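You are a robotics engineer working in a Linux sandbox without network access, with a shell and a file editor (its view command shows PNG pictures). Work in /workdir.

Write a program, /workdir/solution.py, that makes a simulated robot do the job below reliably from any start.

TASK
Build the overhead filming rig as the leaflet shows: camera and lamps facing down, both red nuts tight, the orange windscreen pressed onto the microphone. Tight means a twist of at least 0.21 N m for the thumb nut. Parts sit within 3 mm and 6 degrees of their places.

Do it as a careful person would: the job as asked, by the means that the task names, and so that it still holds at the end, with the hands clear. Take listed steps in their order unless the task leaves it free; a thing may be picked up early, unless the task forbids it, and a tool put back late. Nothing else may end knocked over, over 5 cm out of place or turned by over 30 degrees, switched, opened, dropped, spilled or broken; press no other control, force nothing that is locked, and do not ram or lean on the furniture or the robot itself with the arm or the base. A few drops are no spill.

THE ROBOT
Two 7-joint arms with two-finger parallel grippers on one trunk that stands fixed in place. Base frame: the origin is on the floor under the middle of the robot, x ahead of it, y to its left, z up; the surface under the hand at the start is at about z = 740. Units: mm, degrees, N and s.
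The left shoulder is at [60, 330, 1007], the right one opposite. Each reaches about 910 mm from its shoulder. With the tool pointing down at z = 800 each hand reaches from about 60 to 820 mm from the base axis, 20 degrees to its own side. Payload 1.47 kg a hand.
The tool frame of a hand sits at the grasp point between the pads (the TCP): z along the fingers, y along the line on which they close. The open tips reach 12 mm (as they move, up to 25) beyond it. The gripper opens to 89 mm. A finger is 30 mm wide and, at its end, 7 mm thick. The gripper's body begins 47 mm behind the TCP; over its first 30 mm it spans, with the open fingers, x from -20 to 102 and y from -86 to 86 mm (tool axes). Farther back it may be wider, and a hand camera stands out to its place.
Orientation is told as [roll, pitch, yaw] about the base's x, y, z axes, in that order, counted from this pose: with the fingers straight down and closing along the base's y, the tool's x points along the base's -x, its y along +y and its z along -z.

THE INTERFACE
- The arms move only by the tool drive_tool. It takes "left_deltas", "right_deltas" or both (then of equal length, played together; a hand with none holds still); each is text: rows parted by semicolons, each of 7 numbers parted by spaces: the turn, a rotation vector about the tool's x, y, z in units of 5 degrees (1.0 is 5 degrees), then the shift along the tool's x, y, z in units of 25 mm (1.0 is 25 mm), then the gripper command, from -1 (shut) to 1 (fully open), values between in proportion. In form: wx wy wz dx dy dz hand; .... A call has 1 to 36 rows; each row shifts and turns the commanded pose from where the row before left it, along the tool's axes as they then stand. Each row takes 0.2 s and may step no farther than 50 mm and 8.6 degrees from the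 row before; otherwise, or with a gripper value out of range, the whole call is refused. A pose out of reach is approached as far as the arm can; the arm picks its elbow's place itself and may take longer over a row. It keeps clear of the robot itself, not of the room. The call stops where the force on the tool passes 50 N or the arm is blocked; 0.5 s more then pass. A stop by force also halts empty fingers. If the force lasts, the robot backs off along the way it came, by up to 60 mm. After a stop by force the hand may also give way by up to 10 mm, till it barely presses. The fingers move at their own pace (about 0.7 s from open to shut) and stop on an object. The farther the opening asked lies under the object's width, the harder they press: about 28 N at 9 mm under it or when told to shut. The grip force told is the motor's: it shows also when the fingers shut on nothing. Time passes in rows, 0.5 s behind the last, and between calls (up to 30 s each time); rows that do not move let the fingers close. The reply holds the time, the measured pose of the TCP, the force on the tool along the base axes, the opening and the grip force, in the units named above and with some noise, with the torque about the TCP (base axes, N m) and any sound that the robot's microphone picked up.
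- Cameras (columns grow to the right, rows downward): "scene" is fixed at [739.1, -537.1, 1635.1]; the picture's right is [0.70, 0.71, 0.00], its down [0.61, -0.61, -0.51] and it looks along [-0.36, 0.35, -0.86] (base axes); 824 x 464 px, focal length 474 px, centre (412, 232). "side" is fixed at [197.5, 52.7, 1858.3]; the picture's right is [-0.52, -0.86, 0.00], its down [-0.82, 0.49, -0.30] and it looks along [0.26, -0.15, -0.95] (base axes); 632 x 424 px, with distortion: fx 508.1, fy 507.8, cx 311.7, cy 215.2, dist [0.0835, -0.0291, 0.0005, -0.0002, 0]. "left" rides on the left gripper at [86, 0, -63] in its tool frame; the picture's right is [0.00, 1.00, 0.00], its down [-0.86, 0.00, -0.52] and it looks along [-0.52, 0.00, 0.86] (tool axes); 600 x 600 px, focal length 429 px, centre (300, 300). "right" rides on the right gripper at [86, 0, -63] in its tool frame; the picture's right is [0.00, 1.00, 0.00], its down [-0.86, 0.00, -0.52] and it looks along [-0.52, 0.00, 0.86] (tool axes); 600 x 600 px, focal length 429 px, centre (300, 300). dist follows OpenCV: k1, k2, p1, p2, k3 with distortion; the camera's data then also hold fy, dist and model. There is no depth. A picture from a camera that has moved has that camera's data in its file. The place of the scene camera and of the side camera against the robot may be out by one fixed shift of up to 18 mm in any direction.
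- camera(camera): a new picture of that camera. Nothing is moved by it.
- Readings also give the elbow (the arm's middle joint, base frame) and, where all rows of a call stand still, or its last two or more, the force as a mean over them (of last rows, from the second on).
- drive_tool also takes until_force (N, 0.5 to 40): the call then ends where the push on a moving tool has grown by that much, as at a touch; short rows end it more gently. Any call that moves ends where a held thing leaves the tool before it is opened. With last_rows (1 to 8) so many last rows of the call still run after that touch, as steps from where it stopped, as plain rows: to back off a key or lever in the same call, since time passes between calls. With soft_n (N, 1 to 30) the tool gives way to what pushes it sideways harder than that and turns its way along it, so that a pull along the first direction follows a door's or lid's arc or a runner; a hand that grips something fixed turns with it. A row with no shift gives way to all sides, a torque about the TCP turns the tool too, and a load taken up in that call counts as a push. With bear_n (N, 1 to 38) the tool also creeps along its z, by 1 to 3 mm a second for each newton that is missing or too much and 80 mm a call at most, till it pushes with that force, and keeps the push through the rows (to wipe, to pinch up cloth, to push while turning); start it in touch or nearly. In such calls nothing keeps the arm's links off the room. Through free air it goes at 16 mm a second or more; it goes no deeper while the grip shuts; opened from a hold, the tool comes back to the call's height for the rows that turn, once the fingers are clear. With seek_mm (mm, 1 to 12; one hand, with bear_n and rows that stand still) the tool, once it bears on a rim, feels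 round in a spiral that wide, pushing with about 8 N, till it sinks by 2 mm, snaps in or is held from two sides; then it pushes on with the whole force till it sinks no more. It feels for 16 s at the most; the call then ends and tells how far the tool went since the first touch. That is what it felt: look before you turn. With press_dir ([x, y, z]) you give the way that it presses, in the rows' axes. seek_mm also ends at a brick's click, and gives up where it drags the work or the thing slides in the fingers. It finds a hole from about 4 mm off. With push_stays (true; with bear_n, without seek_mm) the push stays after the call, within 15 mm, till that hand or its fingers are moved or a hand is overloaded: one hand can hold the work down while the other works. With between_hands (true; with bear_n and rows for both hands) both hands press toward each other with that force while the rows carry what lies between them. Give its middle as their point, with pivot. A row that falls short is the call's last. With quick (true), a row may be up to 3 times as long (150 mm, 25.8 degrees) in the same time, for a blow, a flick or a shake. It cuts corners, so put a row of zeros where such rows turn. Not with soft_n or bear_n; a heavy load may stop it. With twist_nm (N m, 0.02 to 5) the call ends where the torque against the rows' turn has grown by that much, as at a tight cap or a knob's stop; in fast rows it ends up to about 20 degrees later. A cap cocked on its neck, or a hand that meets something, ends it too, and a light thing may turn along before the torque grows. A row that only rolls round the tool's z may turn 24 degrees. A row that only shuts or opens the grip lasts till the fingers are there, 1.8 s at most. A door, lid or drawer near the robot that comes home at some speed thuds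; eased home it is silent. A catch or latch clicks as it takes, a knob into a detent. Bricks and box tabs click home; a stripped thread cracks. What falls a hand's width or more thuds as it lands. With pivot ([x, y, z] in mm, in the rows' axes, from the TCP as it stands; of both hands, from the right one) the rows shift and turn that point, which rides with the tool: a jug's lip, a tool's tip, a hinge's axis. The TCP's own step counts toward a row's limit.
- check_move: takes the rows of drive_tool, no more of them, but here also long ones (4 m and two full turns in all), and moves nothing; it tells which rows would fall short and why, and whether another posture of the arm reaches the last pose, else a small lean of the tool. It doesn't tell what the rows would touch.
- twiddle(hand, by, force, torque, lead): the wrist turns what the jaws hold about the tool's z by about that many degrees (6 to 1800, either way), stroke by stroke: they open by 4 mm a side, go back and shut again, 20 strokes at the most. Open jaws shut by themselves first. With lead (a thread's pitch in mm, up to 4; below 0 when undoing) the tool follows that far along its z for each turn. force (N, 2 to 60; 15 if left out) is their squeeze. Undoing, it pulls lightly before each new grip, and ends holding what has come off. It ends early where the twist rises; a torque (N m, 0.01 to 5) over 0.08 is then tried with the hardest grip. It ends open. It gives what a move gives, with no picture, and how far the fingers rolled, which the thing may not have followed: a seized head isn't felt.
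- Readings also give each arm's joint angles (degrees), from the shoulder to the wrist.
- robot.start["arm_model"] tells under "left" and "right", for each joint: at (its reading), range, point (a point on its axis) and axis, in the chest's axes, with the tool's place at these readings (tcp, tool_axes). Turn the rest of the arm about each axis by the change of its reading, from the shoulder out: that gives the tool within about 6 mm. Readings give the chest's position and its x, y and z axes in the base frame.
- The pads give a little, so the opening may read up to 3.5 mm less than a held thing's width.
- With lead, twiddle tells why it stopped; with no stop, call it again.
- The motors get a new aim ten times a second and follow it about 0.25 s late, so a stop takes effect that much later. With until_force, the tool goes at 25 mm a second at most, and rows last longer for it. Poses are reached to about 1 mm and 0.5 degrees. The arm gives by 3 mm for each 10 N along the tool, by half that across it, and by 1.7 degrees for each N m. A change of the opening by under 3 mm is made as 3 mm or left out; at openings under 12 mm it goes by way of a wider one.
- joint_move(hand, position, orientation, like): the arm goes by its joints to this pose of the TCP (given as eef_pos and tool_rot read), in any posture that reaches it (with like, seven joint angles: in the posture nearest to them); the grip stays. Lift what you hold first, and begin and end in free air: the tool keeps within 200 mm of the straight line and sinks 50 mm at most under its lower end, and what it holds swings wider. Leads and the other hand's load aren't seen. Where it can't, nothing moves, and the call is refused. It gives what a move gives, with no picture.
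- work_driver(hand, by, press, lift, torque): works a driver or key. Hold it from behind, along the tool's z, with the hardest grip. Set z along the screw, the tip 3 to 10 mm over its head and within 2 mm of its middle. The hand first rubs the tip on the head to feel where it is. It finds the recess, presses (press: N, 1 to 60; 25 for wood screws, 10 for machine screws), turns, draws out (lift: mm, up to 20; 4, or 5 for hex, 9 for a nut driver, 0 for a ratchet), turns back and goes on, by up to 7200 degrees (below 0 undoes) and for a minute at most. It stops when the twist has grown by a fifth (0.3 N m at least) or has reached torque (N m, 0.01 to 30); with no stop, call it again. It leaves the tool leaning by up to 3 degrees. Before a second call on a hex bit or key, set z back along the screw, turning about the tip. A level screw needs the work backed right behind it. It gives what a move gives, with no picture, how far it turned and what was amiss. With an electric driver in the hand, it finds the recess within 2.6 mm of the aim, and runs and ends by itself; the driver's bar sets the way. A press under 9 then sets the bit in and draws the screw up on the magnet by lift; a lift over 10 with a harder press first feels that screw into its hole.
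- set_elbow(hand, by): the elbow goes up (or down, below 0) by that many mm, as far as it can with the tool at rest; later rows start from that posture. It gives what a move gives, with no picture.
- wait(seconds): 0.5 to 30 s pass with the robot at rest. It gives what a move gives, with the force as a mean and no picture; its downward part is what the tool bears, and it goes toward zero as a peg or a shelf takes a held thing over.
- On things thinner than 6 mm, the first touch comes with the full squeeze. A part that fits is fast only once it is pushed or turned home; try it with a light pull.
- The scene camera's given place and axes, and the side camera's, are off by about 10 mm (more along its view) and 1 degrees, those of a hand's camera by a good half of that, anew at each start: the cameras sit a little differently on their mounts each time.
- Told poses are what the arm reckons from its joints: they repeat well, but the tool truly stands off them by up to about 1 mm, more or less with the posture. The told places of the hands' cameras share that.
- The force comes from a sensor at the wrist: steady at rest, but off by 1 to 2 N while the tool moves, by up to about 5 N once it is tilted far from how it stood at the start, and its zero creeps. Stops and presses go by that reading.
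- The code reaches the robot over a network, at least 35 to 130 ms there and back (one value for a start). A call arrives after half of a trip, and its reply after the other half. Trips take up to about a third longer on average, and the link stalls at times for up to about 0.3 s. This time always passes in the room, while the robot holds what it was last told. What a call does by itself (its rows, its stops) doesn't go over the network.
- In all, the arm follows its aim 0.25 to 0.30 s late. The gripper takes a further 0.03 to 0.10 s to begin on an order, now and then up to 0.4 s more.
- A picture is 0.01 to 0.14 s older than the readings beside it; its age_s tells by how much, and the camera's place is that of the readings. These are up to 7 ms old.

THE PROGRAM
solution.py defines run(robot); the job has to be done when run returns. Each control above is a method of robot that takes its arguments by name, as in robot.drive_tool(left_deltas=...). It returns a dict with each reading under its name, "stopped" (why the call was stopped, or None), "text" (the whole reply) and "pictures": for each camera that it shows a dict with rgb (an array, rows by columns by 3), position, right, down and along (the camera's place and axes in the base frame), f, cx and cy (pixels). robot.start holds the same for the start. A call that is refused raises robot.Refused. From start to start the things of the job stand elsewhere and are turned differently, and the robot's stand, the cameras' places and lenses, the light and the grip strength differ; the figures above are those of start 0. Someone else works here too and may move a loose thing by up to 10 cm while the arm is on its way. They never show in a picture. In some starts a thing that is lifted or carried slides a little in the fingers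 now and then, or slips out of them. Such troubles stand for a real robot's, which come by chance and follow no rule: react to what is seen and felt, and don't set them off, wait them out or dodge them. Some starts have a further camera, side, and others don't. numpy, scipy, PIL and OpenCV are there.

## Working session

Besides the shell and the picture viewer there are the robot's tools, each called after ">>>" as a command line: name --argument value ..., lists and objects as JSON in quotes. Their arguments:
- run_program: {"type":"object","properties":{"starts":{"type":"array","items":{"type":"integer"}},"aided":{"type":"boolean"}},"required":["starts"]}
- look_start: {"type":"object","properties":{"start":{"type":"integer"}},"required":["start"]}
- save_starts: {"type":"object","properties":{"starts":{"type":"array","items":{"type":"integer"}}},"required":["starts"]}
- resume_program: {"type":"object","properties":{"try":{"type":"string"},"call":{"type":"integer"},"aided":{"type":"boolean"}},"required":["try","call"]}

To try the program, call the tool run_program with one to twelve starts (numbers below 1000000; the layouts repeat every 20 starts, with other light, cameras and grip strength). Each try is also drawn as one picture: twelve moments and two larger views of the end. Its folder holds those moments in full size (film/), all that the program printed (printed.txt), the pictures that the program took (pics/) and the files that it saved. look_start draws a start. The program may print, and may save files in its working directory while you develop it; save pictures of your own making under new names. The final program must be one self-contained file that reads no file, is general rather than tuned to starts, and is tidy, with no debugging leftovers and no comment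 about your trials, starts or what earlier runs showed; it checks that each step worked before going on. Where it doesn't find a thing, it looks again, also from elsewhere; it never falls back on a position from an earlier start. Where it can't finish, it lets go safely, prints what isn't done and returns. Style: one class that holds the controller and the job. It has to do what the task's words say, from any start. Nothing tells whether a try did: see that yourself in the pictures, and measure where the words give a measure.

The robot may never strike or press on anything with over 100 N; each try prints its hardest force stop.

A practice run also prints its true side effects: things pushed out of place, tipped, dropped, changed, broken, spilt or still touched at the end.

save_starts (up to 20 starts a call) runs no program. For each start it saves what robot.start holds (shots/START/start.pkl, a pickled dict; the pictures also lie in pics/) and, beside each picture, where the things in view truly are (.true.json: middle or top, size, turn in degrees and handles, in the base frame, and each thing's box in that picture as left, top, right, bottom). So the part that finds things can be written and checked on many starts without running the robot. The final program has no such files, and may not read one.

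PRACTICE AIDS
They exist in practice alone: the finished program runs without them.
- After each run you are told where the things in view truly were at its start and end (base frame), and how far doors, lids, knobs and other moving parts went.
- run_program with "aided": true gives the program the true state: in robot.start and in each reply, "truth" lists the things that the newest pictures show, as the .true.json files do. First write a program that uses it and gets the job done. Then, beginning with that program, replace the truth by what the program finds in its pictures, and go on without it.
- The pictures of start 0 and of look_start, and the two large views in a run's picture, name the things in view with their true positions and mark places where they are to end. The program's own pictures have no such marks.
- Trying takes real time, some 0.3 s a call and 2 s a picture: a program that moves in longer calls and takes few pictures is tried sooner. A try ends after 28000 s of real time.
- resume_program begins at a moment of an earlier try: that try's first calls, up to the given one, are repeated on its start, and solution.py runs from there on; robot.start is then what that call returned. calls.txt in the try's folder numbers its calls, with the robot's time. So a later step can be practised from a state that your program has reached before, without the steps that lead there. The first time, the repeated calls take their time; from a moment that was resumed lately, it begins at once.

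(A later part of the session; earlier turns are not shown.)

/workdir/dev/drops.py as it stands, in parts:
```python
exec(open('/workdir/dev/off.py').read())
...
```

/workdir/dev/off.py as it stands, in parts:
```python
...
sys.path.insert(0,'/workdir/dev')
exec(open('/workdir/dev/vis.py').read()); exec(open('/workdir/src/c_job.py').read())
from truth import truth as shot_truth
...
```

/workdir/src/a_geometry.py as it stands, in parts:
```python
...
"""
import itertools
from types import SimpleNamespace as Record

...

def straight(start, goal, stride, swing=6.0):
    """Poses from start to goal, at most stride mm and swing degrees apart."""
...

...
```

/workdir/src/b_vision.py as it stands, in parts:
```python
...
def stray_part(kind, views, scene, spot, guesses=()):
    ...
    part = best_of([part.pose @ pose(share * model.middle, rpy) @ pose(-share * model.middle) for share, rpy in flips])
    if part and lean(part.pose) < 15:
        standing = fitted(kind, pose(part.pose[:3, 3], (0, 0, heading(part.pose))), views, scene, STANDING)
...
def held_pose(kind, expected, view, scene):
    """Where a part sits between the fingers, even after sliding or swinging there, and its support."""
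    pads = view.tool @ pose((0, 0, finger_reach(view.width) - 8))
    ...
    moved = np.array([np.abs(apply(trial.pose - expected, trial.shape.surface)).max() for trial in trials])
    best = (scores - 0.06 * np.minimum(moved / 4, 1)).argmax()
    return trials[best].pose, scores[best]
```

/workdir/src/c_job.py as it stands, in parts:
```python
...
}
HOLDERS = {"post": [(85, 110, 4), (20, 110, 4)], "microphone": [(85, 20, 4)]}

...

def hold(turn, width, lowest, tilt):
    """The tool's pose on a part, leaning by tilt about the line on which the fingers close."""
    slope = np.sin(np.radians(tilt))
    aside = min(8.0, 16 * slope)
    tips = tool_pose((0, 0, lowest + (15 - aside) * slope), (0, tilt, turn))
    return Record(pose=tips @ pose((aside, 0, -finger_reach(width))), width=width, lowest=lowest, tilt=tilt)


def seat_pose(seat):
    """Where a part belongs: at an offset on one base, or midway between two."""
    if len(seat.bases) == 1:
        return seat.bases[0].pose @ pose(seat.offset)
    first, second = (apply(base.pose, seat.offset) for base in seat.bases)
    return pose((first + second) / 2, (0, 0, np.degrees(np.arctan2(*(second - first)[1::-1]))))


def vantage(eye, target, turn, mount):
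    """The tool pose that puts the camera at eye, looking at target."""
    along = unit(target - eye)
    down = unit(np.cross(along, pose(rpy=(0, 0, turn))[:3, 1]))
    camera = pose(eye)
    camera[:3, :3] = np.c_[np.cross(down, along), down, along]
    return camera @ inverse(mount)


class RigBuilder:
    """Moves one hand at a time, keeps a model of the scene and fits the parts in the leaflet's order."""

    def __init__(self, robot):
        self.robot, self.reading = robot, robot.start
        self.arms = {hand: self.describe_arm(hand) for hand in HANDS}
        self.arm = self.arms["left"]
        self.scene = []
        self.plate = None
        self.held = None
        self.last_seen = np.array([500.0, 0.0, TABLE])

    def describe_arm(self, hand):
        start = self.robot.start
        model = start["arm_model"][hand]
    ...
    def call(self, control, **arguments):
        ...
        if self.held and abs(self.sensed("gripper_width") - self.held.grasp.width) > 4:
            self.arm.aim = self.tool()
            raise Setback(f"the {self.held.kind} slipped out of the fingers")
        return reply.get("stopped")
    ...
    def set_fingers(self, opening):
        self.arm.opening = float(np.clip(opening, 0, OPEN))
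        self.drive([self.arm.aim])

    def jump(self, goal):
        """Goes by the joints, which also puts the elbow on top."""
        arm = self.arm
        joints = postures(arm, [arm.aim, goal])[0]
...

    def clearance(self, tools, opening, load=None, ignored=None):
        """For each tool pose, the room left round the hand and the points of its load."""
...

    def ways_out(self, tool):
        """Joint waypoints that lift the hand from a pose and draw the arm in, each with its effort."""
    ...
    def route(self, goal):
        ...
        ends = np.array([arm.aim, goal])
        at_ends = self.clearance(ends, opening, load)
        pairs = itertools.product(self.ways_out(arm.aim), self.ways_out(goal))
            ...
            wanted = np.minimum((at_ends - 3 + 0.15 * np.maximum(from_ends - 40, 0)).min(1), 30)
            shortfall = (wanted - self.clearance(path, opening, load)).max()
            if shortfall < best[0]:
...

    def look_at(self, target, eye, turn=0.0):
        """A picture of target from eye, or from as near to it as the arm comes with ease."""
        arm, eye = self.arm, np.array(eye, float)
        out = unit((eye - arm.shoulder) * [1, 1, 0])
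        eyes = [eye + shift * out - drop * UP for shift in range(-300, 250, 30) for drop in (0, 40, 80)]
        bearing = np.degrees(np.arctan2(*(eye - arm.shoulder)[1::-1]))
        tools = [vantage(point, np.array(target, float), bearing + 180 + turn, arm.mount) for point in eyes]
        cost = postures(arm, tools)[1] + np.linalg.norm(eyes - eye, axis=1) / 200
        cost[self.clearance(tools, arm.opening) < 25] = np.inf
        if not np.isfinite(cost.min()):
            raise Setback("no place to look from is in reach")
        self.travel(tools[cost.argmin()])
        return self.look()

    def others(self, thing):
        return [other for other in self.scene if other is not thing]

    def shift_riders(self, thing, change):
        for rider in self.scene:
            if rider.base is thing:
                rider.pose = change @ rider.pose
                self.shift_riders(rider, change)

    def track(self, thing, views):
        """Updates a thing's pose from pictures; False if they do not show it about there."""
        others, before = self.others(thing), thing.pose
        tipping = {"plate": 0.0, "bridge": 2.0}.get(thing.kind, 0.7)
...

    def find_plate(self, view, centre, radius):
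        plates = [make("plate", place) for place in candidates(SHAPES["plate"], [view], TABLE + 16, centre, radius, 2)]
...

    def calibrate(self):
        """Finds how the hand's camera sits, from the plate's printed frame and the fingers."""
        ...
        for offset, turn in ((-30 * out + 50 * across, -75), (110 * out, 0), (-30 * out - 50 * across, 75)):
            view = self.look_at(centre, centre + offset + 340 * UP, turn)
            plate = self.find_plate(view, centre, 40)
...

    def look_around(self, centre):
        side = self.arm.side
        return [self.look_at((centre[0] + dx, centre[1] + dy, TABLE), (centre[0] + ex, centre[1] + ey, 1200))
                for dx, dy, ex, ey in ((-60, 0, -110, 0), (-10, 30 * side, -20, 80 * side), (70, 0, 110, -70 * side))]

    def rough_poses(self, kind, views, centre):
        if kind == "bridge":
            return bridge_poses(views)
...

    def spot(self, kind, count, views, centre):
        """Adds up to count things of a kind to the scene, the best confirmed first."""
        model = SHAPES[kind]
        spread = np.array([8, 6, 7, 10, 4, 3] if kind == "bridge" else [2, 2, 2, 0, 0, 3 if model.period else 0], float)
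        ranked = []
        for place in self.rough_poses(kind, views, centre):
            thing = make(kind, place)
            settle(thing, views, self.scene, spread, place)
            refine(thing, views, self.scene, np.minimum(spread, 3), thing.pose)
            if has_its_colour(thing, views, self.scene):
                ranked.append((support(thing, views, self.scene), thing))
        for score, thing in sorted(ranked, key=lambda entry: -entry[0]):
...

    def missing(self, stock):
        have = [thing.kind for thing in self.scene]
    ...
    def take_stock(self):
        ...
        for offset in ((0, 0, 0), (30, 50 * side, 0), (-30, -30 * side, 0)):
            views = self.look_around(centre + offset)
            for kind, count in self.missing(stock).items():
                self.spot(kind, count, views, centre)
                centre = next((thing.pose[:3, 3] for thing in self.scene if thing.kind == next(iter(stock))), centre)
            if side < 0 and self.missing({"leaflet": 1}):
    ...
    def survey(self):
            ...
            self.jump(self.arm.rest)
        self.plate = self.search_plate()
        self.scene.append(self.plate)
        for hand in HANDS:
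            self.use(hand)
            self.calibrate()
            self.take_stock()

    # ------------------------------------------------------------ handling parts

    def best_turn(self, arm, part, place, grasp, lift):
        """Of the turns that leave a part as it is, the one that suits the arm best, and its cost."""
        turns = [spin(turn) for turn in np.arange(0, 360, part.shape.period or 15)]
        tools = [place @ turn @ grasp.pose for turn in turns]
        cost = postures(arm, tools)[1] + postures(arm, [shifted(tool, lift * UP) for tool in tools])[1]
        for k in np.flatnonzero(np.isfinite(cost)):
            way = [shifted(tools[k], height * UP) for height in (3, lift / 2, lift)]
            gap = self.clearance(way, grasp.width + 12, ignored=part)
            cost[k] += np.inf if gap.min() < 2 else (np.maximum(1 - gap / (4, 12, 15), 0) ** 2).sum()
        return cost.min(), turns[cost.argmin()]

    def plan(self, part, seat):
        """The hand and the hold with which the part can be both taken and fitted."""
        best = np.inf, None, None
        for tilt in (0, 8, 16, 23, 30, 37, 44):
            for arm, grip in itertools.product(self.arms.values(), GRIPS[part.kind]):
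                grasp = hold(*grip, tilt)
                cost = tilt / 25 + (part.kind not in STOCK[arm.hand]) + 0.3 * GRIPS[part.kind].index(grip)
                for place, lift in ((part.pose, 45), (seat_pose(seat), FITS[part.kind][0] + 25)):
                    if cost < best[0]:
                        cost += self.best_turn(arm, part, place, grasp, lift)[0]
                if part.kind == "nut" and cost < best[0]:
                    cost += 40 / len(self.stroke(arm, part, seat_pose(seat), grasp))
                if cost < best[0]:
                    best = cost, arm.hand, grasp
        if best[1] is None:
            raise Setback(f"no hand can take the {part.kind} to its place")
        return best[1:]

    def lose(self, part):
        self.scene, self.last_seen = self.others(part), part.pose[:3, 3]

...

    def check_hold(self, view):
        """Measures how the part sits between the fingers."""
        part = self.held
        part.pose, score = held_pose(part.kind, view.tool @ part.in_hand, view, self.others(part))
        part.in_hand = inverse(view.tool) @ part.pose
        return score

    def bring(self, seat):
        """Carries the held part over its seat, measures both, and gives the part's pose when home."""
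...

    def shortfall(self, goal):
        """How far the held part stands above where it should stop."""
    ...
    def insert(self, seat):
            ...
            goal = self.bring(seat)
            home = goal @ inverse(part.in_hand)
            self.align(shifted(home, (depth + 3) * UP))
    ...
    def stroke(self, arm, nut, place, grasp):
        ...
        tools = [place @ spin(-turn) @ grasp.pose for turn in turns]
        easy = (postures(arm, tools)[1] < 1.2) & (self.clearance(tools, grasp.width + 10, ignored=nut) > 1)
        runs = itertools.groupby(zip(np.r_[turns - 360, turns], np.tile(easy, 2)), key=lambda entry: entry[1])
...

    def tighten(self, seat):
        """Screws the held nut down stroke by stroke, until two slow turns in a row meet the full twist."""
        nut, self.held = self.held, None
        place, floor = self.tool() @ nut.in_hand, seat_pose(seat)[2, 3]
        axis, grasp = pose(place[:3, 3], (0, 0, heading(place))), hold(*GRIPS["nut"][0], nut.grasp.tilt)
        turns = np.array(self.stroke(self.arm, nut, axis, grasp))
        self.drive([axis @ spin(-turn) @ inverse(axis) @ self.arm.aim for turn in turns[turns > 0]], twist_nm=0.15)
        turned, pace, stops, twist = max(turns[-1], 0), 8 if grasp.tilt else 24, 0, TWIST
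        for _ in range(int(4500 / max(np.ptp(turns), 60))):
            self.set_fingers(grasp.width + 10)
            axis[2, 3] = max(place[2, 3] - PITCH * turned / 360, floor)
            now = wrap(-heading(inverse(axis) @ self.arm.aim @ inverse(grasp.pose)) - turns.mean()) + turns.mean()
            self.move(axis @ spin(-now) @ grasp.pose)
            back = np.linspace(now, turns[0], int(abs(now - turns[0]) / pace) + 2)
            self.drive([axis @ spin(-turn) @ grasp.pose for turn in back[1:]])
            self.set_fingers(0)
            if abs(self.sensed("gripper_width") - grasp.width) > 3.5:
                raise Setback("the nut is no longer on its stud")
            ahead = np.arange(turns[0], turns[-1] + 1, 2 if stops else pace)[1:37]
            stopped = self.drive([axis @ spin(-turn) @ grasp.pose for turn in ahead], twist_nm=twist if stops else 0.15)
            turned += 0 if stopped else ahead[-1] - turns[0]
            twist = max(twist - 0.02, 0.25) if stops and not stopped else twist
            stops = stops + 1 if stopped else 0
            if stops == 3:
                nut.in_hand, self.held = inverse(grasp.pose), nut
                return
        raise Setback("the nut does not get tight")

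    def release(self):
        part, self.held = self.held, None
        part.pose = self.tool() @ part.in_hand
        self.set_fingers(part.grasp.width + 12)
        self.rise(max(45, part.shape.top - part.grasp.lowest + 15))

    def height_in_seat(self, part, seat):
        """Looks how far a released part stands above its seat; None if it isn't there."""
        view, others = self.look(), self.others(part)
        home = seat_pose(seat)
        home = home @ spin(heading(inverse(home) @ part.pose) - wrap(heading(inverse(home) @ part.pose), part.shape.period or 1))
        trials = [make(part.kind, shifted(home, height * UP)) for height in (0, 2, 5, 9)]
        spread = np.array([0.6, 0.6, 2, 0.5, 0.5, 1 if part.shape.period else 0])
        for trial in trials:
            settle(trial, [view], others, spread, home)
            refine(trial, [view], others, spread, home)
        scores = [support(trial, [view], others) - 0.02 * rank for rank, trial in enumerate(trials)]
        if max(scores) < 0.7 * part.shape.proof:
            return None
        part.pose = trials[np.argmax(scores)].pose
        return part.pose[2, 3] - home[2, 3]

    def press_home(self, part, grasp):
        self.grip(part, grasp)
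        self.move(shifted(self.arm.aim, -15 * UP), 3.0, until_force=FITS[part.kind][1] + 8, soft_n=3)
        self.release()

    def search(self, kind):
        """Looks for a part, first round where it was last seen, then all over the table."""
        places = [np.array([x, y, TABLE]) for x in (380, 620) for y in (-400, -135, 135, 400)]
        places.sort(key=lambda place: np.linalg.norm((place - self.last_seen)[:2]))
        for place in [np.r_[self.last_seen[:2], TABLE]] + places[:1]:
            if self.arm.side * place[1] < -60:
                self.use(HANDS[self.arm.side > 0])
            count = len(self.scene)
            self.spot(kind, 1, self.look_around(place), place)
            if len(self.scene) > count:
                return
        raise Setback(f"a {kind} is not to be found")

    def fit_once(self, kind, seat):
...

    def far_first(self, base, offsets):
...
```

```bash
cd /workdir && cp src/c_job.py dev/c_job_026.txt && python3 - <<'EOF'
p='src/b_vision.py'; s=open(p).read()
s=s.replace('if part and lean(part.pose) < 15:','if part and lean(part.pose) < 20:')
open(p,'w').write(s)

p='src/a_geometry.py'; s=open(p).read()
s=s.replace('import itertools\n','import contextlib\nimport itertools\n')
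s=s.replace('''def straight(start''','''def alike(model, place):
    """The poses that leave a shape just as it is at place."""
    return [place @ spin(turn) for turn in np.arange(0, 360, model.period or 15)]


def spun_towards(model, place, turn):
    """Of those poses, the one nearest to a spin by turn."""
    return place @ spin(turn - wrap(turn, model.period or 0.1))


def straight(start''')
open(p,'w').write(s)

p='src/c_job.py'; s=open(p).read()
def rep(a,b,new):
    global s
    i=s.index(a); j=s.index(b,i) if b else len(s)
    s=s[:i]+new+s[j:]
def sub(a,b):
    global s
    assert s.count(a)==1,(a,s.count(a)); s=s.replace(a,b)

rep('def hold(','def seat_pose(','''def hold(turn, width, lowest, tilt):
    """The tool's pose on an upright part, leaning by tilt about the line on which the fingers close."""
    slope = np.sin(np.radians(tilt))
    aside = min(8.0, 16 * slope)
    tips = tool_pose((0, 0, lowest + (15 - aside) * slope), (0, tilt, turn))
    return Record(pose=tips @ pose((aside, 0, -finger_reach(width))), width=width, tilt=tilt)


def pinch(model, turn, tilt, attitudes):
    """The firmest hold at this turn and tilt that suits a part resting in each of the attitudes, or None."""
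    axes = tool_pose((0, 0, 0), (0, tilt, turn))
    ups = [(attitude @ axes)[2, :3] for attitude in attitudes]
    if any(x < -0.75 or abs(y) > 0.45 or z > -0.37 for x, y, z in ups):
        return None
    points, middle = apply(inverse(axes), model.fine), apply(inverse(axes), model.middle)
    tips = middle + list(itertools.product(np.arange(-30, 31, 1.5), [0], np.arange(-24, 30, 1.5)))
    for up in ups:
        tips = tips[tips @ up - np.abs(up) @ (15, 25, 0) > (points @ up).min() + 2]
    best = Record(cost=np.inf)
    for tip in tips:
        (x, y, _), depth = np.abs(points - tip).T, tip[2] - points[:, 2]
        half = y[(x < 16.5) & (depth > -1.5)].max(initial=0)
        patch = points[(x < 14.5) & (depth > 0.5) & (depth < 25) & (y > half - 0.1)] * [1, 0, 1]
        length = np.linalg.norm(np.ptp(patch, axis=0)) if len(patch) else 0
        if length >= 4.5 and 2 * half < OPEN - 12:
            cost = 12 / min(length, 18) + np.linalg.norm(patch.mean(0) - middle) / 25
            tool = pose(tip - finger_reach(2 * half) * UP)
            if cost < best.cost and distance(body_solids(2 * half), points[::4] - tool[:3, 3]).min() > 5:
                best = Record(pose=axes @ tool, width=2 * half, cost=cost)
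    return best if np.isfinite(best.cost) else None


def headroom(model, place, grasp):
    """How far the hand rises from a hold to be clear of the part."""
    fingers = apply(place @ grasp.pose, skin(finger_solids(grasp.width), 30.0))
    return max(45, apply(place, model.surface)[:, 2].max() - fingers[:, 2].min() + 15)


''')
sub('''        self.drive([self.arm.aim])

''','''        self.drive([self.arm.aim])
        if opening:
            self.arm.aim = self.tool()

''')
sub('''            self.arm.aim = self.tool()
            raise Setback(f"the {self.held.kind} slipped out of the fingers")''','''            raise Setback(f"the {self.held.kind} slipped in the fingers")''')
rep('    def clearance(','    def ways_out(','''    def clearance(self, arm, tools, opening, load=None, ignored=None):
        """For each tool pose, the room left round the forearm, the hand and the points of its load."""
        scene = [thing for thing in self.scene if thing is not ignored and thing is not self.held]
        joints = linkage(arm, postures(arm, tools)[0])[0]
        clouds = [(np.linspace(joints[:, 3], joints[:, 5], 12, axis=1), 60.0)]
        for cloud, margin in ((skin(finger_solids(opening), 6.0), 0), (skin(body_solids(opening), 14.0), 5), (load, 0)):
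            if cloud is not None:
                clouds.append((np.array([apply(tool, cloud) for tool in tools]), margin))
        gaps = []
        for points, margin in clouds:
            gap = room(points.reshape(-1, 3), scene, 40.0 + margin).reshape(len(tools), -1)
            gaps.append(np.minimum(gap, points[..., 2] - TABLE).min(1) - margin)
        return np.min(gaps, 0)

''')
s=s.replace('self.clearance(ends,','self.clearance(arm, ends,').replace('self.clearance(path,','self.clearance(arm, path,')
rep('    def look_at(','    def others(','''    def look_at(self, target, eye, turn=0.0):
        """A picture of target from eye, or from as near to it as the arm comes with ease."""
        arm, eye, target = self.arm, np.array(eye, float), np.array(target, float)
        out = unit((eye - arm.shoulder) * [1, 1, 0])
        eyes = eye + [shift * out + rise * UP for shift in range(-300, 250, 30) for rise in (0, -40, -80, 60, 140)]
        bearing = np.degrees(np.arctan2(out[1], out[0]))
        tools = [vantage(point, target, bearing + 180 + turn, arm.mount) for point in eyes]
        cost = postures(arm, tools)[1] + np.linalg.norm(eyes - eye, axis=1) / 200
        for thing in self.scene:
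            local = inverse(thing.pose)
            cost += 0.7 * hidden(thing.shape.solids, apply(local, target + 25 * UP), apply(local, eyes), 5.0)
        cost[self.clearance(arm, tools, arm.opening) < 25] = np.inf
        if not np.isfinite(cost.min()):
            raise Setback("no place to look from is in reach")
        self.travel(tools[cost.argmin()])
        return self.look()

    def pictures(self, centre, sights):
        """Pictures for pairs of a target and an eye, given from centre, as far as the arm gets there."""
        views = []
        for target, eye in sights:
            with contextlib.suppress(Setback):
                views.append(self.look_at(centre + target, centre + eye))
        return views if len(views) > 1 else []

''')
rep('    def shift_riders(','    def find_plate(','''    def relocate(self, thing, place):
        """Gives a thing a new pose, and with it all that is fitted on it."""
        for rider in self.scene:
            if rider.base is thing:
                self.relocate(rider, place @ inverse(thing.pose) @ rider.pose)
        thing.pose = place

    def track(self, thing, views):
        """Updates a thing's pose from pictures; False if they do not show it about there."""
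        others, frame = self.others(thing), pose(thing.pose[:3, 3])
        tipping = {"plate": 0.0, "bridge": 2.0}.get(thing.kind, 0.7)
        spread = np.array([2, 2, 0.7, tipping, tipping, 2.0 * bool(thing.shape.period or lean(thing.pose) > 20)])
        trials = [make(thing.kind, thing.pose), make(thing.kind, thing.pose)]
        settle(trials[1], views, others, 1.5 * spread, frame)
        for trial in trials:
            refine(trial, views, others, spread, frame)
        scores = [support(trial, views, others) for trial in trials]
        if max(scores) < 0.8 * thing.shape.proof:
            return False
        self.relocate(thing, trials[int(scores[1] > scores[0] + 0.03)].pose)
        return True

''')
sub('def calibrate(self):','def calibrate(self, height):')
sub('centre + offset + 340 * UP','centre + offset + height * UP')
rep('    def look_around(','    def rough_poses(','''    def look_around(self, centre):
        side = self.arm.side
        return self.pictures(centre * [1, 1, 0] + TABLE * UP, [
            ((-60, 0, 0), (-110, 0, 460)), ((-10, 30 * side, 0), (-20, 80 * side, 460)),
            ((70, 0, 0), (110, -70 * side, 460))])

''')
rep('    def spot(','    def missing(','''    def spot(self, kind, count, views, centre):
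        """Adds up to count upright things of a kind to the scene, the best confirmed first."""
        spread = np.array([8.0, 6, 7, 10, 4, 3]) if kind == "bridge" else STANDING
        trials = [fitted(kind, place, views, self.scene, spread) for place in self.rough_poses(kind, views, centre)]
        ranked = sorted(((support(trial, views, self.scene), trial) for trial in trials), key=lambda entry: -entry[0])
        for score, thing in ranked:
            if count and score > thing.shape.proof and believable(thing, views, self.scene):
                self.scene.append(thing)
                count -= 1

''')
sub('''            views = self.look_around(centre + offset)
''','''            views = self.look_around(centre + offset)
            if not views:
                continue
''')
rep('''        self.plate = self.search_plate()''','    def check_hold(','''        self.plate = self.search_plate()
        self.scene.append(self.plate)
        for hand in HANDS:
            self.use(hand)
            for height in (340, 310, 380):
                with contextlib.suppress(Setback):
                    self.calibrate(height)
                    break
                self.plate.pose = self.search_plate().pose
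            else:
                raise Setback(f"the {hand} camera could not be calibrated")
            self.take_stock()

    def lose(self, part):
        self.scene, self.last_seen = self.others(part), middle_of(part)

    def face(self, place):
        """Changes hands if place lies well on the other side, and opens the fingers out of the camera's way."""
        if self.arm.side * place[1] < -80:
            self.use(HANDS[self.arm.side > 0])
        self.set_fingers(OPEN)

    def examine(self, kind, spot, guesses=()):
        """Looks at a spot closely from four sides, and adds the part to the scene if it lies there."""
        self.face(spot)
        reach = 190 + 1.6 * np.linalg.norm(SHAPES[kind].half)
        eyes = [apply(spin(turn), (0.57 * reach, 0, 0.82 * reach)) for turn in (0, 90, 180, 270)]
        views = self.pictures(spot, [(15 * UP, eye) for eye in eyes])
        part = views and stray_part(kind, views, self.scene, spot, guesses)
        if part:
            self.scene.append(part)
        return bool(part)

    def search(self, kind, home):
        """Looks for a part in its seat, round where it was last seen, then all over the table."""
        by_seat = kind != "bridge" and np.linalg.norm((home[:3, 3] - self.last_seen)[:2]) < 30
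        if by_seat and self.examine(kind, home[:3, 3], [shifted(home, height * UP) for height in (0, 6, 12)]):
            return True
        places = [np.array([x, y, TABLE]) for x in (420, 700) for y in (-380, -130, 130, 380)]
        places.sort(key=lambda place: np.linalg.norm((place - self.last_seen)[:2]))
        for place in [self.last_seen] + places:
            self.face(place)
            views = self.look_around(place)
            if views and kind == "bridge":
                self.spot(kind, 1, views, place)
            elif views:
                any(self.examine(kind, spot) for spot in stray_spots(SHAPES[kind], views, self.scene, place, 3))
            if kind not in self.missing(PARTS):
                return True
        return False

    # ------------------------------------------------------------ choosing holds

    def effort(self, arm, part, places, grasp, lift=0.0):
        """For poses of a part, how hard an arm finds it to hold it there and to rise: infinite if it cannot."""
        tools, lift = np.array(places) @ grasp.pose, max(lift, headroom(part.shape, places[0], grasp))
        slant = np.abs(tools[:, 2, 1])
        cost = postures(arm, tools)[1] + postures(arm, shifted(tools, lift * UP))[1]
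        cost += np.where(slant < 0.5, 8 * slant, np.inf)
        for height, wanted in ((3, 4), (lift / 2, 12), (lift, 15)):
            fit = np.isfinite(cost)
            if fit.any():
                gap = self.clearance(arm, shifted(tools[fit], height * UP), grasp.width + 12, ignored=part)
                cost[fit] += np.where(gap < 2, np.inf, np.maximum(1 - gap / wanted, 0) ** 2)
        return cost

    def handiest(self, part, place, grasp, lift=0.0):
        """Of the poses that leave a part as it is at place, the one that suits the working arm best."""
        places = alike(part.shape, place)
        return places[self.effort(self.arm, part, places, grasp, lift).argmin()]

    def plan(self, part, home):
        """The hand and the hold with which the part can be both taken and fitted, or None."""
        least, best = np.inf, None
        for tilt in (0, 8, 16, 23, 30, 37, 44):
            for arm, grip in itertools.product(self.arms.values(), GRIPS[part.kind]):
                grasp = hold(*grip, tilt)
                cost = tilt / 25 + (part.kind not in STOCK[arm.hand]) + 0.3 * GRIPS[part.kind].index(grip)
                for place, lift in ((part.pose, 0), (home, FITS[part.kind][0] + 25)):
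                    if cost < least:
                        cost += self.effort(arm, part, alike(part.shape, place), grasp, lift).min()
                if part.kind == "nut" and cost < least:
                    cost += 40 / len(self.stroke(arm, part, home, grasp))
                if cost < least:
                    least, best = cost, Record(hand=arm.hand, grasp=grasp)
        return best

    def free_places(self, part, attitude):
        """Poses of the part, resting in this attitude and facing any way, on the barest spots of trays and plate."""
        model, others = part.shape, self.others(part)
        plane = ground(table_plane(TABLE + 60), others)
        bare = room((plane + 4 * UP).reshape(-1, 3), others).reshape(plane.shape[:2]) > 3.5
        bare &= np.abs(plane[..., 2] - TABLE - 10) < 9.5
        space = 3 * cv2.distanceTransform(bare.astype(np.uint8), cv2.DIST_L2, 5)
        places = []
        while len(places) < 200 and space.max() > 28:
            spot = plane[np.unravel_index(space.argmax(), space.shape)]
            space[np.linalg.norm(plane - spot, axis=2) < 60] = 0
            places += [resting(model, spin(yaw) @ attitude, spot) for yaw in range(0, 360, 20)]
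        return [place for place in places if room(apply(place, model.surface) + 4 * UP, others).min() > 3]

    def plan_move(self, part, attitude, onward):
        """A hand, a hold and a free place that bring a part into this attitude, ready for the onward hold."""
        places = self.free_places(part, attitude)
        if not places or not onward:
            return None
        later = np.min([self.effort(arm, part, places, onward) for arm in self.arms.values()], 0)
        least, best = np.inf, None
        for turn, tilt in itertools.product(range(0, 360, 90), np.arange(-180, 180, 7.5)):
            grasp = pinch(part.shape, turn, tilt, [part.pose, attitude])
            for arm in self.arms.values() if grasp else ():
                cost = later + grasp.cost + self.effort(arm, part, alike(part.shape, part.pose), grasp).min()
                if cost.min() < least:
                    cost[cost < least] += self.effort(arm, part, np.array(places)[cost < least], grasp)
                if cost.min() < least:
                    least, best = cost.min(), Record(hand=arm.hand, grasp=grasp, place=places[cost.argmin()], cost=cost.min())
        return best

    def plan_righting(self, part):
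        """The move that stands a part on a free place, or else lays it down so that the next move can."""
        model, upright = part.shape, np.eye(4)
        part.pose = spun_towards(model, part.pose, np.degrees(np.arctan2(part.pose[2, 1], part.pose[2, 0])))
        move = self.plan_move(part, upright, hold(*GRIPS[part.kind][0], 0))
        for turn in (0, 90) if model.period == 180 else (0,):
            lying = pose(rpy=(0, 90, 0)) @ spin(-turn)
            move = move or self.plan_move(part, lying, pinch(model, turn, -37.5, [lying, upright]))
        if not move:
            raise Setback(f"no hand can take the {part.kind} where it lies")
        return move

    # ------------------------------------------------------------ handling parts

    def grip(self, part, grasp):
        """Comes down round a part, after a close look at it, and shuts the fingers."""
        part.pose = self.handiest(part, part.pose, grasp)
        lift = headroom(part.shape, part.pose, grasp)
        self.set_fingers(grasp.width + 12)
        self.travel(shifted(part.pose @ grasp.pose, lift * UP))
        if not self.track(part, [self.look()]):
            self.lose(part)
            raise Setback(f"the {part.kind} is no longer where it was")
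        goal = part.pose @ grasp.pose
        self.move(shifted(goal, (lift - 10) * UP))
        met = self.move(shifted(goal, 6 * UP), 5.0, until_force=8)
        if not met:
            self.align(goal)
            self.set_fingers(0)
        if met or abs(self.sensed("gripper_width") - grasp.width) > 3.5:
            self.set_fingers(max(grasp.width, self.sensed("gripper_width") - 12 * bool(met)) + 12)
            self.rise(lift)
            self.lose(part)
            raise Setback(f"the fingers missed the {part.kind}")
        part.in_hand, part.grasp, part.origin = inverse(grasp.pose), Record(**vars(grasp)), part.pose
        self.held = part

    def pick(self, part, grasp):
        self.grip(part, grasp)
        clear = middle_of(part)[2] + 40
        self.rise(40)
        self.check_hold(self.look())
        if middle_of(part)[2] < clear - 4:
            self.rise(clear - middle_of(part)[2])

''')
sub('''        part.in_hand = inverse(view.tool) @ part.pose
        return score
''','''        part.in_hand = inverse(view.tool) @ part.pose
        part.grasp.pose = inverse(part.in_hand)
''')
sub('''part.pose, score = held_pose(''','''part.pose = held_pose(''')
rep('    def bring(','    def shortfall(','''    def release(self):
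        part, self.held = self.held, None
        part.pose = self.tool() @ part.in_hand
        self.set_fingers(part.grasp.width + 12)
        self.rise(headroom(part.shape, part.pose, part.grasp))

    def lower(self, depth):
        """Lowers the held part till it touches, and lets go."""
        self.move(shifted(self.arm.aim, -depth * UP), 2.0, until_force=5)
        self.release()

    def put(self, place):
        """Sets the held part down at place."""
        part = self.held
        self.travel(shifted(place @ part.grasp.pose, 45 * UP))
        self.check_hold(self.look())
        self.move(shifted(place @ part.grasp.pose, 35 * UP))
        self.align(shifted(place @ part.grasp.pose, 4 * UP))
        self.lower(14)

    def right(self, part):
        """Moves a part that no hand can fit as it lies, and looks how it has come to rest."""
        move = self.plan_righting(part)
        self.use(move.hand)
        self.pick(part, move.grasp)
        self.put(move.place)
        self.lose(part)
        self.examine(part.kind, ground(self.last_seen[None], self.scene)[0], [part.pose])

    def recover(self):
        """After a setback: puts back what the fingers still hold, or notes it as lost and frees them."""
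        part, self.held = self.held, None
        self.call("wait", seconds=1.0)
        self.arm.aim, width = self.tool(), self.sensed("gripper_width")
        if part and width > 5:
            self.held, part.grasp.width = part, width
            self.put(part.origin)
        elif self.arm.opening == 0:
            self.set_fingers(width + 12)
            self.rise(45, until_force=15)
            if part:
                part.pose = shifted(self.tool() @ part.in_hand, -45 * UP)
                self.lose(part)

    # ------------------------------------------------------------ fitting parts

    def bring(self, seat):
        """Carries the held part over its seat, measures both, and gives the part's pose when home."""
        part, lift = self.held, FITS[self.held.kind][0] + 28
        turn = inverse(seat_pose(seat)) @ self.handiest(part, seat_pose(seat), part.grasp, lift)
        home = seat_pose(seat) @ turn @ part.grasp.pose
        self.travel(shifted(home, lift * UP - 25 * unit(home[:3, 0] * [1, 1, 0])))
        view = self.look()
        self.check_hold(view)
        if not self.track(self.plate, [view]):
            self.relocate(self.plate, self.search_plate().pose)
            raise Setback("the plate is no longer where it was")
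        for base in seat.bases:
            if base is not self.plate:
                self.track(base, [view])
        return seat_pose(seat) @ turn

''')
sub("home = goal @ inverse(part.in_hand)","home = goal @ part.grasp.pose")
sub("self.clearance(tools, grasp.width + 10, ignored=nut)","self.clearance(arm, tools, grasp.width + 10, ignored=nut)")
rep('    def tighten(','    def far_first(','''    def tighten(self, seat):
        """Screws the held nut down stroke by stroke, until two slow turns in a row meet the full twist."""
        nut, self.held = self.held, None
        place, floor = self.tool() @ nut.in_hand, seat_pose(seat)[2, 3]
        nut.pose, grasp = pose(place[:3, 3], (0, 0, heading(place))), hold(*GRIPS["nut"][0], nut.grasp.tilt)
        turns = np.array(self.stroke(self.arm, nut, nut.pose, grasp))

        def at(turn):
            return nut.pose @ spin(-turn) @ grasp.pose

        self.drive([nut.pose @ spin(-turn) @ inverse(nut.pose) @ self.arm.aim for turn in turns[turns > 0]],
                   twist_nm=0.15)
        turned, pace, stops, twist = max(turns[-1], 0), 8 if grasp.tilt else 24, 0, TWIST
        for _ in range(int(4500 / max(np.ptp(turns), 60))):
            self.set_fingers(grasp.width + 10)
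            nut.pose[2, 3] = max(place[2, 3] - PITCH * turned / 360, floor)
            now = wrap(-heading(inverse(nut.pose) @ self.arm.aim @ inverse(grasp.pose)) - turns.mean()) + turns.mean()
            back = np.linspace(now, turns[0], int(abs(now - turns[0]) / pace) + 2)
            self.drive(straight(self.arm.aim, at(now), 20.0) + [at(turn) for turn in back[1:]])
            if np.linalg.norm((self.tool() - self.arm.aim)[:3, 3]) > 1.0:
                self.arm.aim = self.tool()
                self.move(at(turns[0]))
            self.set_fingers(0)
            if abs(self.sensed("gripper_width") - grasp.width) > 3.5:
                raise Setback("the fingers missed the nut on its stud")
            ahead = np.arange(turns[0], turns[-1] + 1, 2 if stops else pace)[1:37]
            stopped = self.drive([at(turn) for turn in ahead], twist_nm=twist if stops else 0.15)
            turned += 0 if stopped else ahead[-1] - turns[0]
            twist = max(twist - 0.02, 0.25) if stops and not stopped else twist
            stops = stops + 1 if stopped else 0
            if stops == 3:
                nut.in_hand, nut.grasp, self.held = inverse(grasp.pose), grasp, nut
                return
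        raise Setback("the nut does not get tight")

    def height_in_seat(self, part, seat):
        """Looks how far a released part stands above its seat."""
        view, others, home = self.look(), self.others(part), seat_pose(seat)
        home = spun_towards(part.shape, home, heading(inverse(home) @ part.pose))
        trials = [make(part.kind, shifted(home, height * UP)) for height in (0, 2, 5, 9)]
        spread = np.array([0.6, 0.6, 2, 0.5, 0.5, 1 if part.shape.period else 0])
        for trial in trials:
            settle(trial, [view], others, spread, home)
            refine(trial, [view], others, spread, home)
        scores = [support(trial, [view], others) - 0.02 * rank for rank, trial in enumerate(trials)]
        if max(scores) < 0.7 * part.shape.proof:
            self.lose(part)
            raise Setback(f"the {part.kind} did not stay in its seat")
        part.pose = trials[np.argmax(scores)].pose
        return part.pose[2, 3] - home[2, 3]

    def advance(self, part, seat):
        """Rights a part, or fits it, or presses it home if it is in its seat already; True once it is home."""
        home, (depth, push) = seat_pose(seat), FITS[part.kind]
        *aside, above = (part.pose - home)[:3, 3]
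        seated = np.hypot(*aside) < 4 and abs(above) < depth and apart(part.shape, home, part.pose) < 10
        plan = self.plan(part, home)
        if not plan and seated:
            raise Setback(f"no hand reaches the {part.kind} in its seat")
        if not plan:
            self.right(part)
            return False
        self.use(plan.hand)
        if seated:
            self.grip(part, plan.grasp)
            self.move(shifted(self.arm.aim, -(depth + 6) * UP), 3.0, until_force=push + 6, soft_n=3)
        else:
            self.pick(part, plan.grasp)
            self.insert(seat)
        if part.kind == "nut":
            self.tighten(seat)
        self.release()
        return self.height_in_seat(part, seat) < (3.0 if seated or part.kind == "nut" else 2.0)

    def fit(self, kind, bases, offset):
        """Fits a part of this kind at an offset on its bases, whatever befalls it on the way."""
        seat, upset = Record(bases=bases, offset=offset), False
        for _ in range(12):
            try:
                if upset:
                    self.recover()
                    upset = False
                if kind in self.missing(PARTS) and not self.search(kind, seat_pose(seat)):
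                    break
                loose = [thing for thing in self.scene if thing.kind == kind and thing.base is None]
                part = min(loose, key=lambda thing: np.linalg.norm((thing.pose - seat_pose(seat))[:3, 3]))
                if self.advance(part, seat):
                    part.base = bases[0]
                    return part
            except (Setback, self.robot.Refused) as setback:
                print(f"Trying again, as {setback}.")
                upset = True
        raise Setback(f"the {kind} could not be {'found' if kind in self.missing(PARTS) else 'fitted'}")

''')
sub('''HOLDERS = {''','''PARTS = {kind: count for stock in STOCK.values() for kind, count in stock.items() if not kind.endswith("tray")}
HOLDERS = {''')
s+='''
    def withdraw(self):
        """Sets down whatever is still held and takes the hand out of the way."""
        for step in (self.recover, lambda: self.held and self.lower(self.arm.aim[2, 3] - TABLE), self.park):
            with contextlib.suppress(Setback, self.robot.Refused):
                step()

    def work(self):
        try:
            self.survey()
            self.build()
            print("The rig is built.")
        except (Setback, self.robot.Refused) as setback:
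            done = [thing.kind for thing in self.scene if thing.base]
            left = [f"{count - done.count(kind)} x {kind}" for kind, count in PARTS.items() if count > done.count(kind)]
            print(f"Stopped, as {setback}. Not fitted: {', '.join(left)}.")
        finally:
            self.withdraw()


def run(robot):
    RigBuilder(robot).work()
'''
open(p,'w').write(s)
p='src/b_vision.py'; s=open(p).read()
sub('''even after sliding or swinging there, and its support."""''','''even after sliding or swinging there."""''')
sub('''    best = (scores - 0.06 * np.minimum(moved / 4, 1)).argmax()
    return trials[best].pose, scores[best]''','''    return trials[(scores - 0.06 * np.minimum(moved / 4, 1)).argmax()].pose''')
open(p,'w').write(s)
EOF
cat > dev/t11.py <<'EOF'
# offline: righting plans for the recorded drops
exec(open('/workdir/dev/drops.py').read())
from multiprocessing import Pool
cv2.setNumThreads(1)
D=drops(); PP=pickle.load(open('v/poses.pkl','rb'))
def brief(P): return f"{P[:3,3].round()}{tool_angles(P).round()}"
def one(i):
    r=D[i]; v=dump(r.run,r.near[0]); B=builder(int(r.run.split('start')[1])); B.scene=v.scene; B.plate=v.scene[0]
    part=make(r.kind,PP[i]); B.scene.append(part); o=f"{i} {r.kind[:4]} t{r.T['tilt']}"; t=time.time()
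    for step in range(4):
        if lean(part.pose)<45 and min(B.effort(a,part,alike(part.shape,part.pose),hold(*g,tl)).min() for a in B.arms.values() for g in GRIPS[r.kind] for tl in (0,16,30))<9: o+=' OK'; break
        try: m=B.plan_righting(part)
        except Setback as e: o+=' NONE'; break
        B.arm=B.arms[m.hand]; P=B.handiest(part,part.pose,m.grasp); sg=lambda T: np.sign(T[2,0])*(180-lean(T))
        o+=f" [{m.hand[0]} w{m.grasp.width:.0f} g{m.grasp.cost:.1f} c{m.cost:.1f} {sg(P@m.grasp.pose):.0f}>{sg(m.place@m.grasp.pose):.0f} lean{lean(m.place):.0f}]"
        part.pose=m.place
    return o+f" {time.time()-t:.0f}s"
idx=[int(a) for a in sys.argv[1:]] or [i for i in PP if D[i].T['tilt']>5 and i not in (0,3,5,7,9,17,20,32,47,48,49,55)]
with Pool(2) as p:
    for o in p.imap(one,idx): print(o,flush=True)
EOF
export OMP_NUM_THREADS=1; time python3 dev/t11.py
```

```text
1 micr t86 [r w14 g0.8 c1.6 -26>60 lean0] OK 4s
2 micr t13 OK 0s
6 reco t90 [r w20 g0.7 c1.8 -20>67 lean0] OK 3s
11 wind t90 NONE 2s
13 wind t90 [l w27 g0.9 c1.4 -29>60 lean0] OK 2s
18 post t90 NONE 3s
21 post t96 NONE 2s
22 post t90 NONE 2s
23 post t91 [r w20 g0.8 c1.0 -36>52 lean0] OK 3s
29 nut t90 [l w28 g1.8 c3.3 -23>67 lean0] OK 2s
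33 nut t90 [l w28 g2.7 c3.1 -30>60 lean0] OK 2s
35 nut t180 NONE 1s
38 diff t152 NONE 2s
42 diff t140 NONE 2s
43 diff t180 [l w34 g1.2 c2.4 52>-38 lean90] [r w42 g1.4 c1.6 52>-38 lean0] OK 6s
44 diff t73 [r w42 g1.4 c1.5 -43>30 lean0] OK 3s
45 diff t73 [r w42 g1.4 c1.6 -28>45 lean0] OK 3s
50 lamp t64 [r w40 g0.9 c2.6 -14>45 lean0] OK 4s
51 lamp t90 [l w40 g0.9 c2.5 -23>67 lean0] OK 2s
53 lamp t90 [r w40 g0.9 c4.0 -26>67 lean0] OK 2s
56 lamp t43 OK 0s
59 came t8 OK 0s
62 came t119 NONE 4s
63 batt t78 [l w33 g0.8 c3.1 -13>-15 lean90] [r w33 g1.1 c1.6 52>-38 lean0] OK 6s
64 batt t75 [r w33 g0.8 c2.1 20>30 lean90] [r w33 g1.2 c1.4 -38>52 lean0] OK 5s
65 batt t90 [l w33 g1.1 c1.7 55>-38 lean0] OK 1s
66 batt t90 NONE 2s
67 batt t180 [l w12 g1.0 c2.6 51>-38 lean90] [r w12 g1.0 c1.2 45>-45 lean0] OK 3s
68 batt t90 [l w33 g1.2 c1.7 -37>52 lean0] OK 1s
real	0m38.822s
user	1m14.924s
sys	0m0.982s
```

```bash
cd /workdir && cat > dev/t12.py <<'EOF'
exec(open('/workdir/dev/drops.py').read())
D=drops(); PP=pickle.load(open('v/poses.pkl','rb')); ims=[]
for i in [int(a) for a in sys.argv[1:]]:
    r=D[i]; v=dump(r.run,r.near[0]); B=builder(int(r.run.split('start')[1])); B.scene=v.scene
    part=make(r.kind,PP[i]); B.scene.append(part); model=part.shape
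    part.pose = spun_towards(model, part.pose, np.degrees(np.arctan2(part.pose[2, 1], part.pose[2, 0])))
    print(i,r.kind,r.T['centre'],'axis',part.pose[:3,2],'y',part.pose[2,1].round(2))
    lying=pose(rpy=(0,90,0))
    for att,on in ((np.eye(4),hold(*GRIPS[r.kind][0],0)),(lying,pinch(model,0,-37.5,[lying,np.eye(4)]))):
        places=B.free_places(part,att); later=np.min([B.effort(a,part,places,on) for a in B.arms.values()],0) if places and on else np.array([np.inf])
        o=f'  places {len(places)} onward {bool(on)} ok {np.isfinite(later).sum()}:'
        for turn,tilt in itertools.product(range(0,360,90),np.arange(-180,180,7.5)):
            g=pinch(model,turn,tilt,[part.pose,att])
            if g:
                T=part.pose@g.pose; o+=f" {np.sign(T[2,0])*(180-lean(T)):.0f}:"
                for a in B.arms.values(): o+=('k' if not np.isfinite(postures(a,[T])[1][0]) else 'c' if not np.isfinite(B.effort(a,part,[part.pose],g)[0]) else 'P' if not places or not np.isfinite(B.effort(a,part,places,g)+later).any() else '+')
        print(o[:330])
    ims.append(cv2.resize(overlay(v,[part],v.scene[:-1]),(360,360),interpolation=cv2.INTER_AREA))
while len(ims)%5: ims.append(ims[0]*0)
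cv2.imwrite('v/out.png',np.vstack([np.hstack(ims[i:i+5]) for i in range(0,len(ims),5)])[...,::-1])
EOF
OMP_NUM_THREADS=1 python3 dev/t12.py 11 18 21 22 35 38 42 62 66
```

```text
11 windscreen [439.0, -201.0, 754.0] axis [0.85 0.53 0.02] y -0.0
  places 216 onward True ok 125: -44:cc -36:cc -29:cc -21:cc 44:ck 51:ck 59:ck 66:kk
  places 216 onward True ok 64:
18 post [696.0, 64.0, 750.0] axis [ 0.96 -0.29 -0.03] y 0.03
  places 216 onward True ok 201: -47:kk -39:kk -32:kk -24:kk 47:kk 54:kk 62:kk
  places 67 onward True ok 55:
21 post [473.0, 276.0, 763.0] axis [-0.86  0.47 -0.18] y -0.05
  places 216 onward True ok 194: -48:kk -41:kk -33:kk 56:kk 63:kk
  places 82 onward True ok 50:
22 post [572.0, 181.0, 766.0] axis [ 0.14 -0.99 -0.04] y -0.03
  places 216 onward True ok 194: -47:cc -40:cc -32:cc -25:cc 47:cc 55:cc 62:cc
  places 82 onward True ok 52:
35 nut [413.0, 134.0, 764.0] axis [-0.02 -0.01 -1.  ] y 0.0
  places 216 onward True ok 197:
  places 216 onward False ok 0: 54:kk 61:kk -24:PP
38 diffuser [441.0, -96.0, 761.0] axis [ 0.   -0.48 -0.88] y -0.0
  places 216 onward True ok 204:
  places 216 onward True ok 107:
42 diffuser [593.0, -35.0, 763.0] axis [-0.07  0.64 -0.77] y -0.0
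  places 216 onward True ok 202:
  places 216 onward True ok 112:
62 camera [377.0, -149.0, 772.0] axis [-0.8  -0.41 -0.44] y -0.81
  places 216 onward True ok 201: -54:ck
  places 216 onward True ok 128:
66 battery [588.0, -22.0, 762.0] axis [-0.2   0.98 -0.01] y 0.99
  places 216 onward True ok 200: -46:ck -39:ck -32:cc -25:cc 46:ck 54:ck 61:ck
  places 216 onward True ok 132:
```

View /workdir/v/out.png

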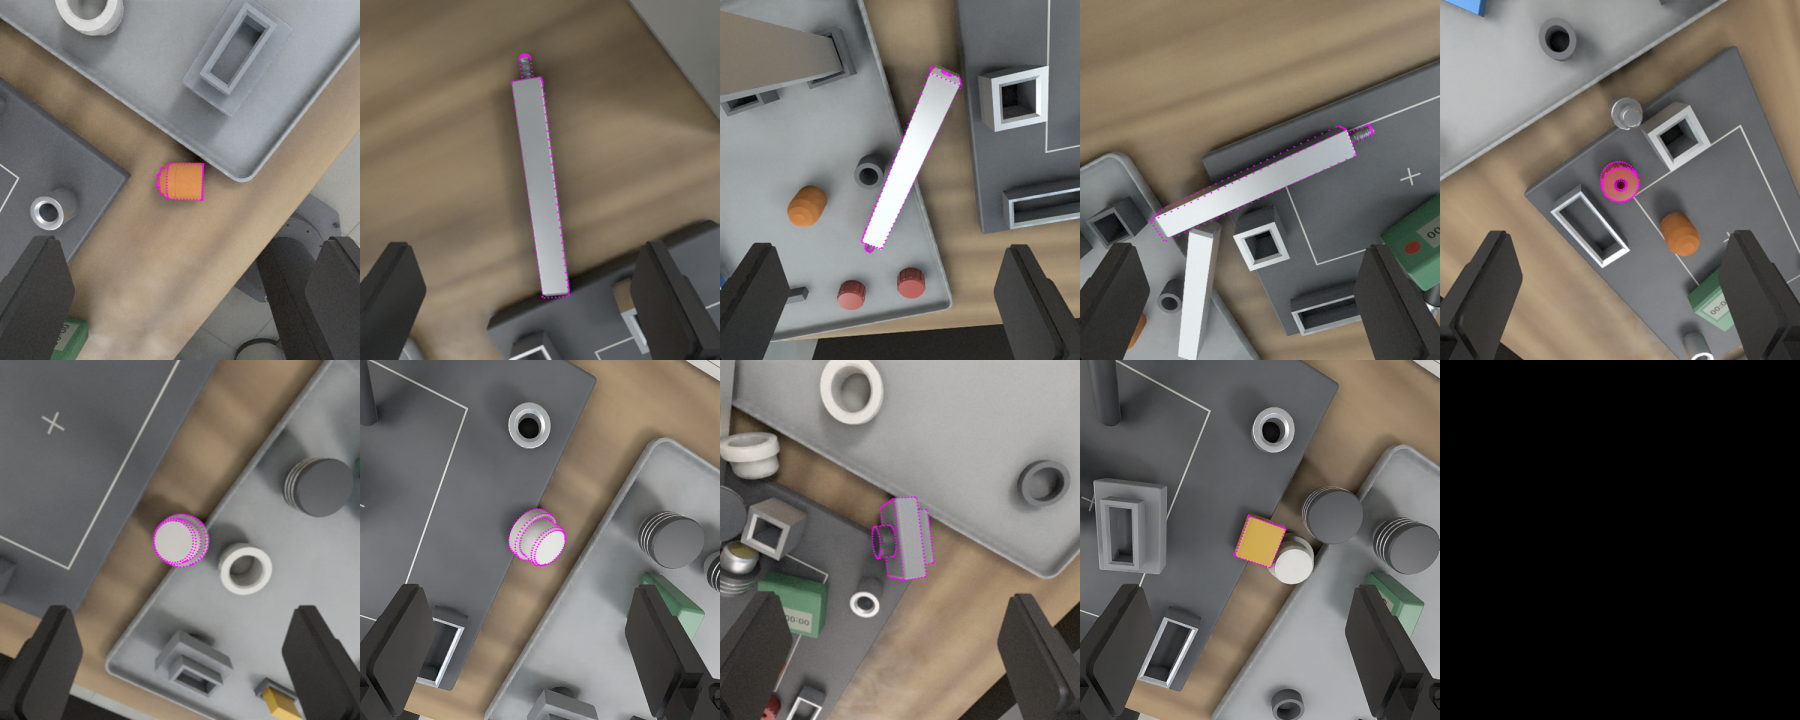

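```bash
cd /workdir && python3 - <<'EOF'
p='src/c_job.py'; s=open(p).read()
def sub(a,b):
    global s
    assert s.count(a)==1,(a,s.count(a)); s=s.replace(a,b)
sub('''np.degrees(np.arctan2(part.pose[2, 1], part.pose[2, 0])))''','''np.degrees(np.arctan2(-part.pose[2, 1], -part.pose[2, 0])))''')
sub('''for turn in (0, 90) if model.period == 180 else (0,):''','''for turn in range(0, 360, 90) if model.period == 180 else (0,):''')
sub('''pinch(model, turn, -37.5, [lying, upright]))''','''pinch(model, turn, -30, [lying, upright]))''')
sub('''    points, middle = apply(inverse(axes), model.fine), apply(inverse(axes), model.middle)
''','''    points, middle = apply(inverse(axes), skin(model.solids, 1.5)), apply(inverse(axes), model.middle)
''')
sub('''> (points @ up).min() + 2]
    best = Record(cost=np.inf)
''','''> (points @ up).min() + 1]
    points, best = points[points[:, 1] > 0], Record(cost=np.inf)
''')
open(p,'w').write(s)
EOF
sed -i 's/np.arctan2(part.pose\[2, 1\], part.pose\[2, 0\])/np.arctan2(-part.pose[2, 1], -part.pose[2, 0])/; s/-37.5/-30/' dev/t12.py
export OMP_NUM_THREADS=1; time python3 dev/t11.py 11 18 21 22 29 33 35 38 42 62 63 64 66
```

```text
11 wind t90 [l w27 g0.7 c3.4 -17>-8 lean90] [r w27 g0.9 c1.2 52>-38 lean0] OK 7s
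18 post t90 [r w20 g0.8 c2.1 -21>-22 lean90] [l w20 g0.8 c1.0 45>-45 lean0] OK 9s
21 post t96 NONE 6s
22 post t90 NONE 7s
29 nut t90 [l w28 g1.0 c2.4 -23>67 lean0] OK 2s
33 nut t90 [l w28 g1.4 c2.3 -30>60 lean0] OK 2s
35 nut t180 [r w28 g1.2 c3.4 59>-30 lean90] [l w28 g2.5 c2.7 52>-38 lean0] OK 6s
38 diff t152 [r w34 g1.3 c2.2 32>-30 lean90] [l w42 g1.3 c1.4 45>-45 lean0] OK 6s
42 diff t140 [l w34 g1.2 c1.8 35>-15 lean90] [r w42 g1.3 c1.4 45>-45 lean0] OK 6s
62 came t119 NONE 5s
63 batt t78 [r w33 g0.8 c4.0 -13>-15 lean90] [r w33 g1.0 c1.3 -38>52 lean0] OK 6s
64 batt t75 [r w33 g0.8 c2.5 20>30 lean90] [r w33 g1.1 c1.3 45>-45 lean0] OK 6s
66 batt t90 NONE 4s
real	0m39.286s
user	1m13.255s
sys	0m0.648s
```

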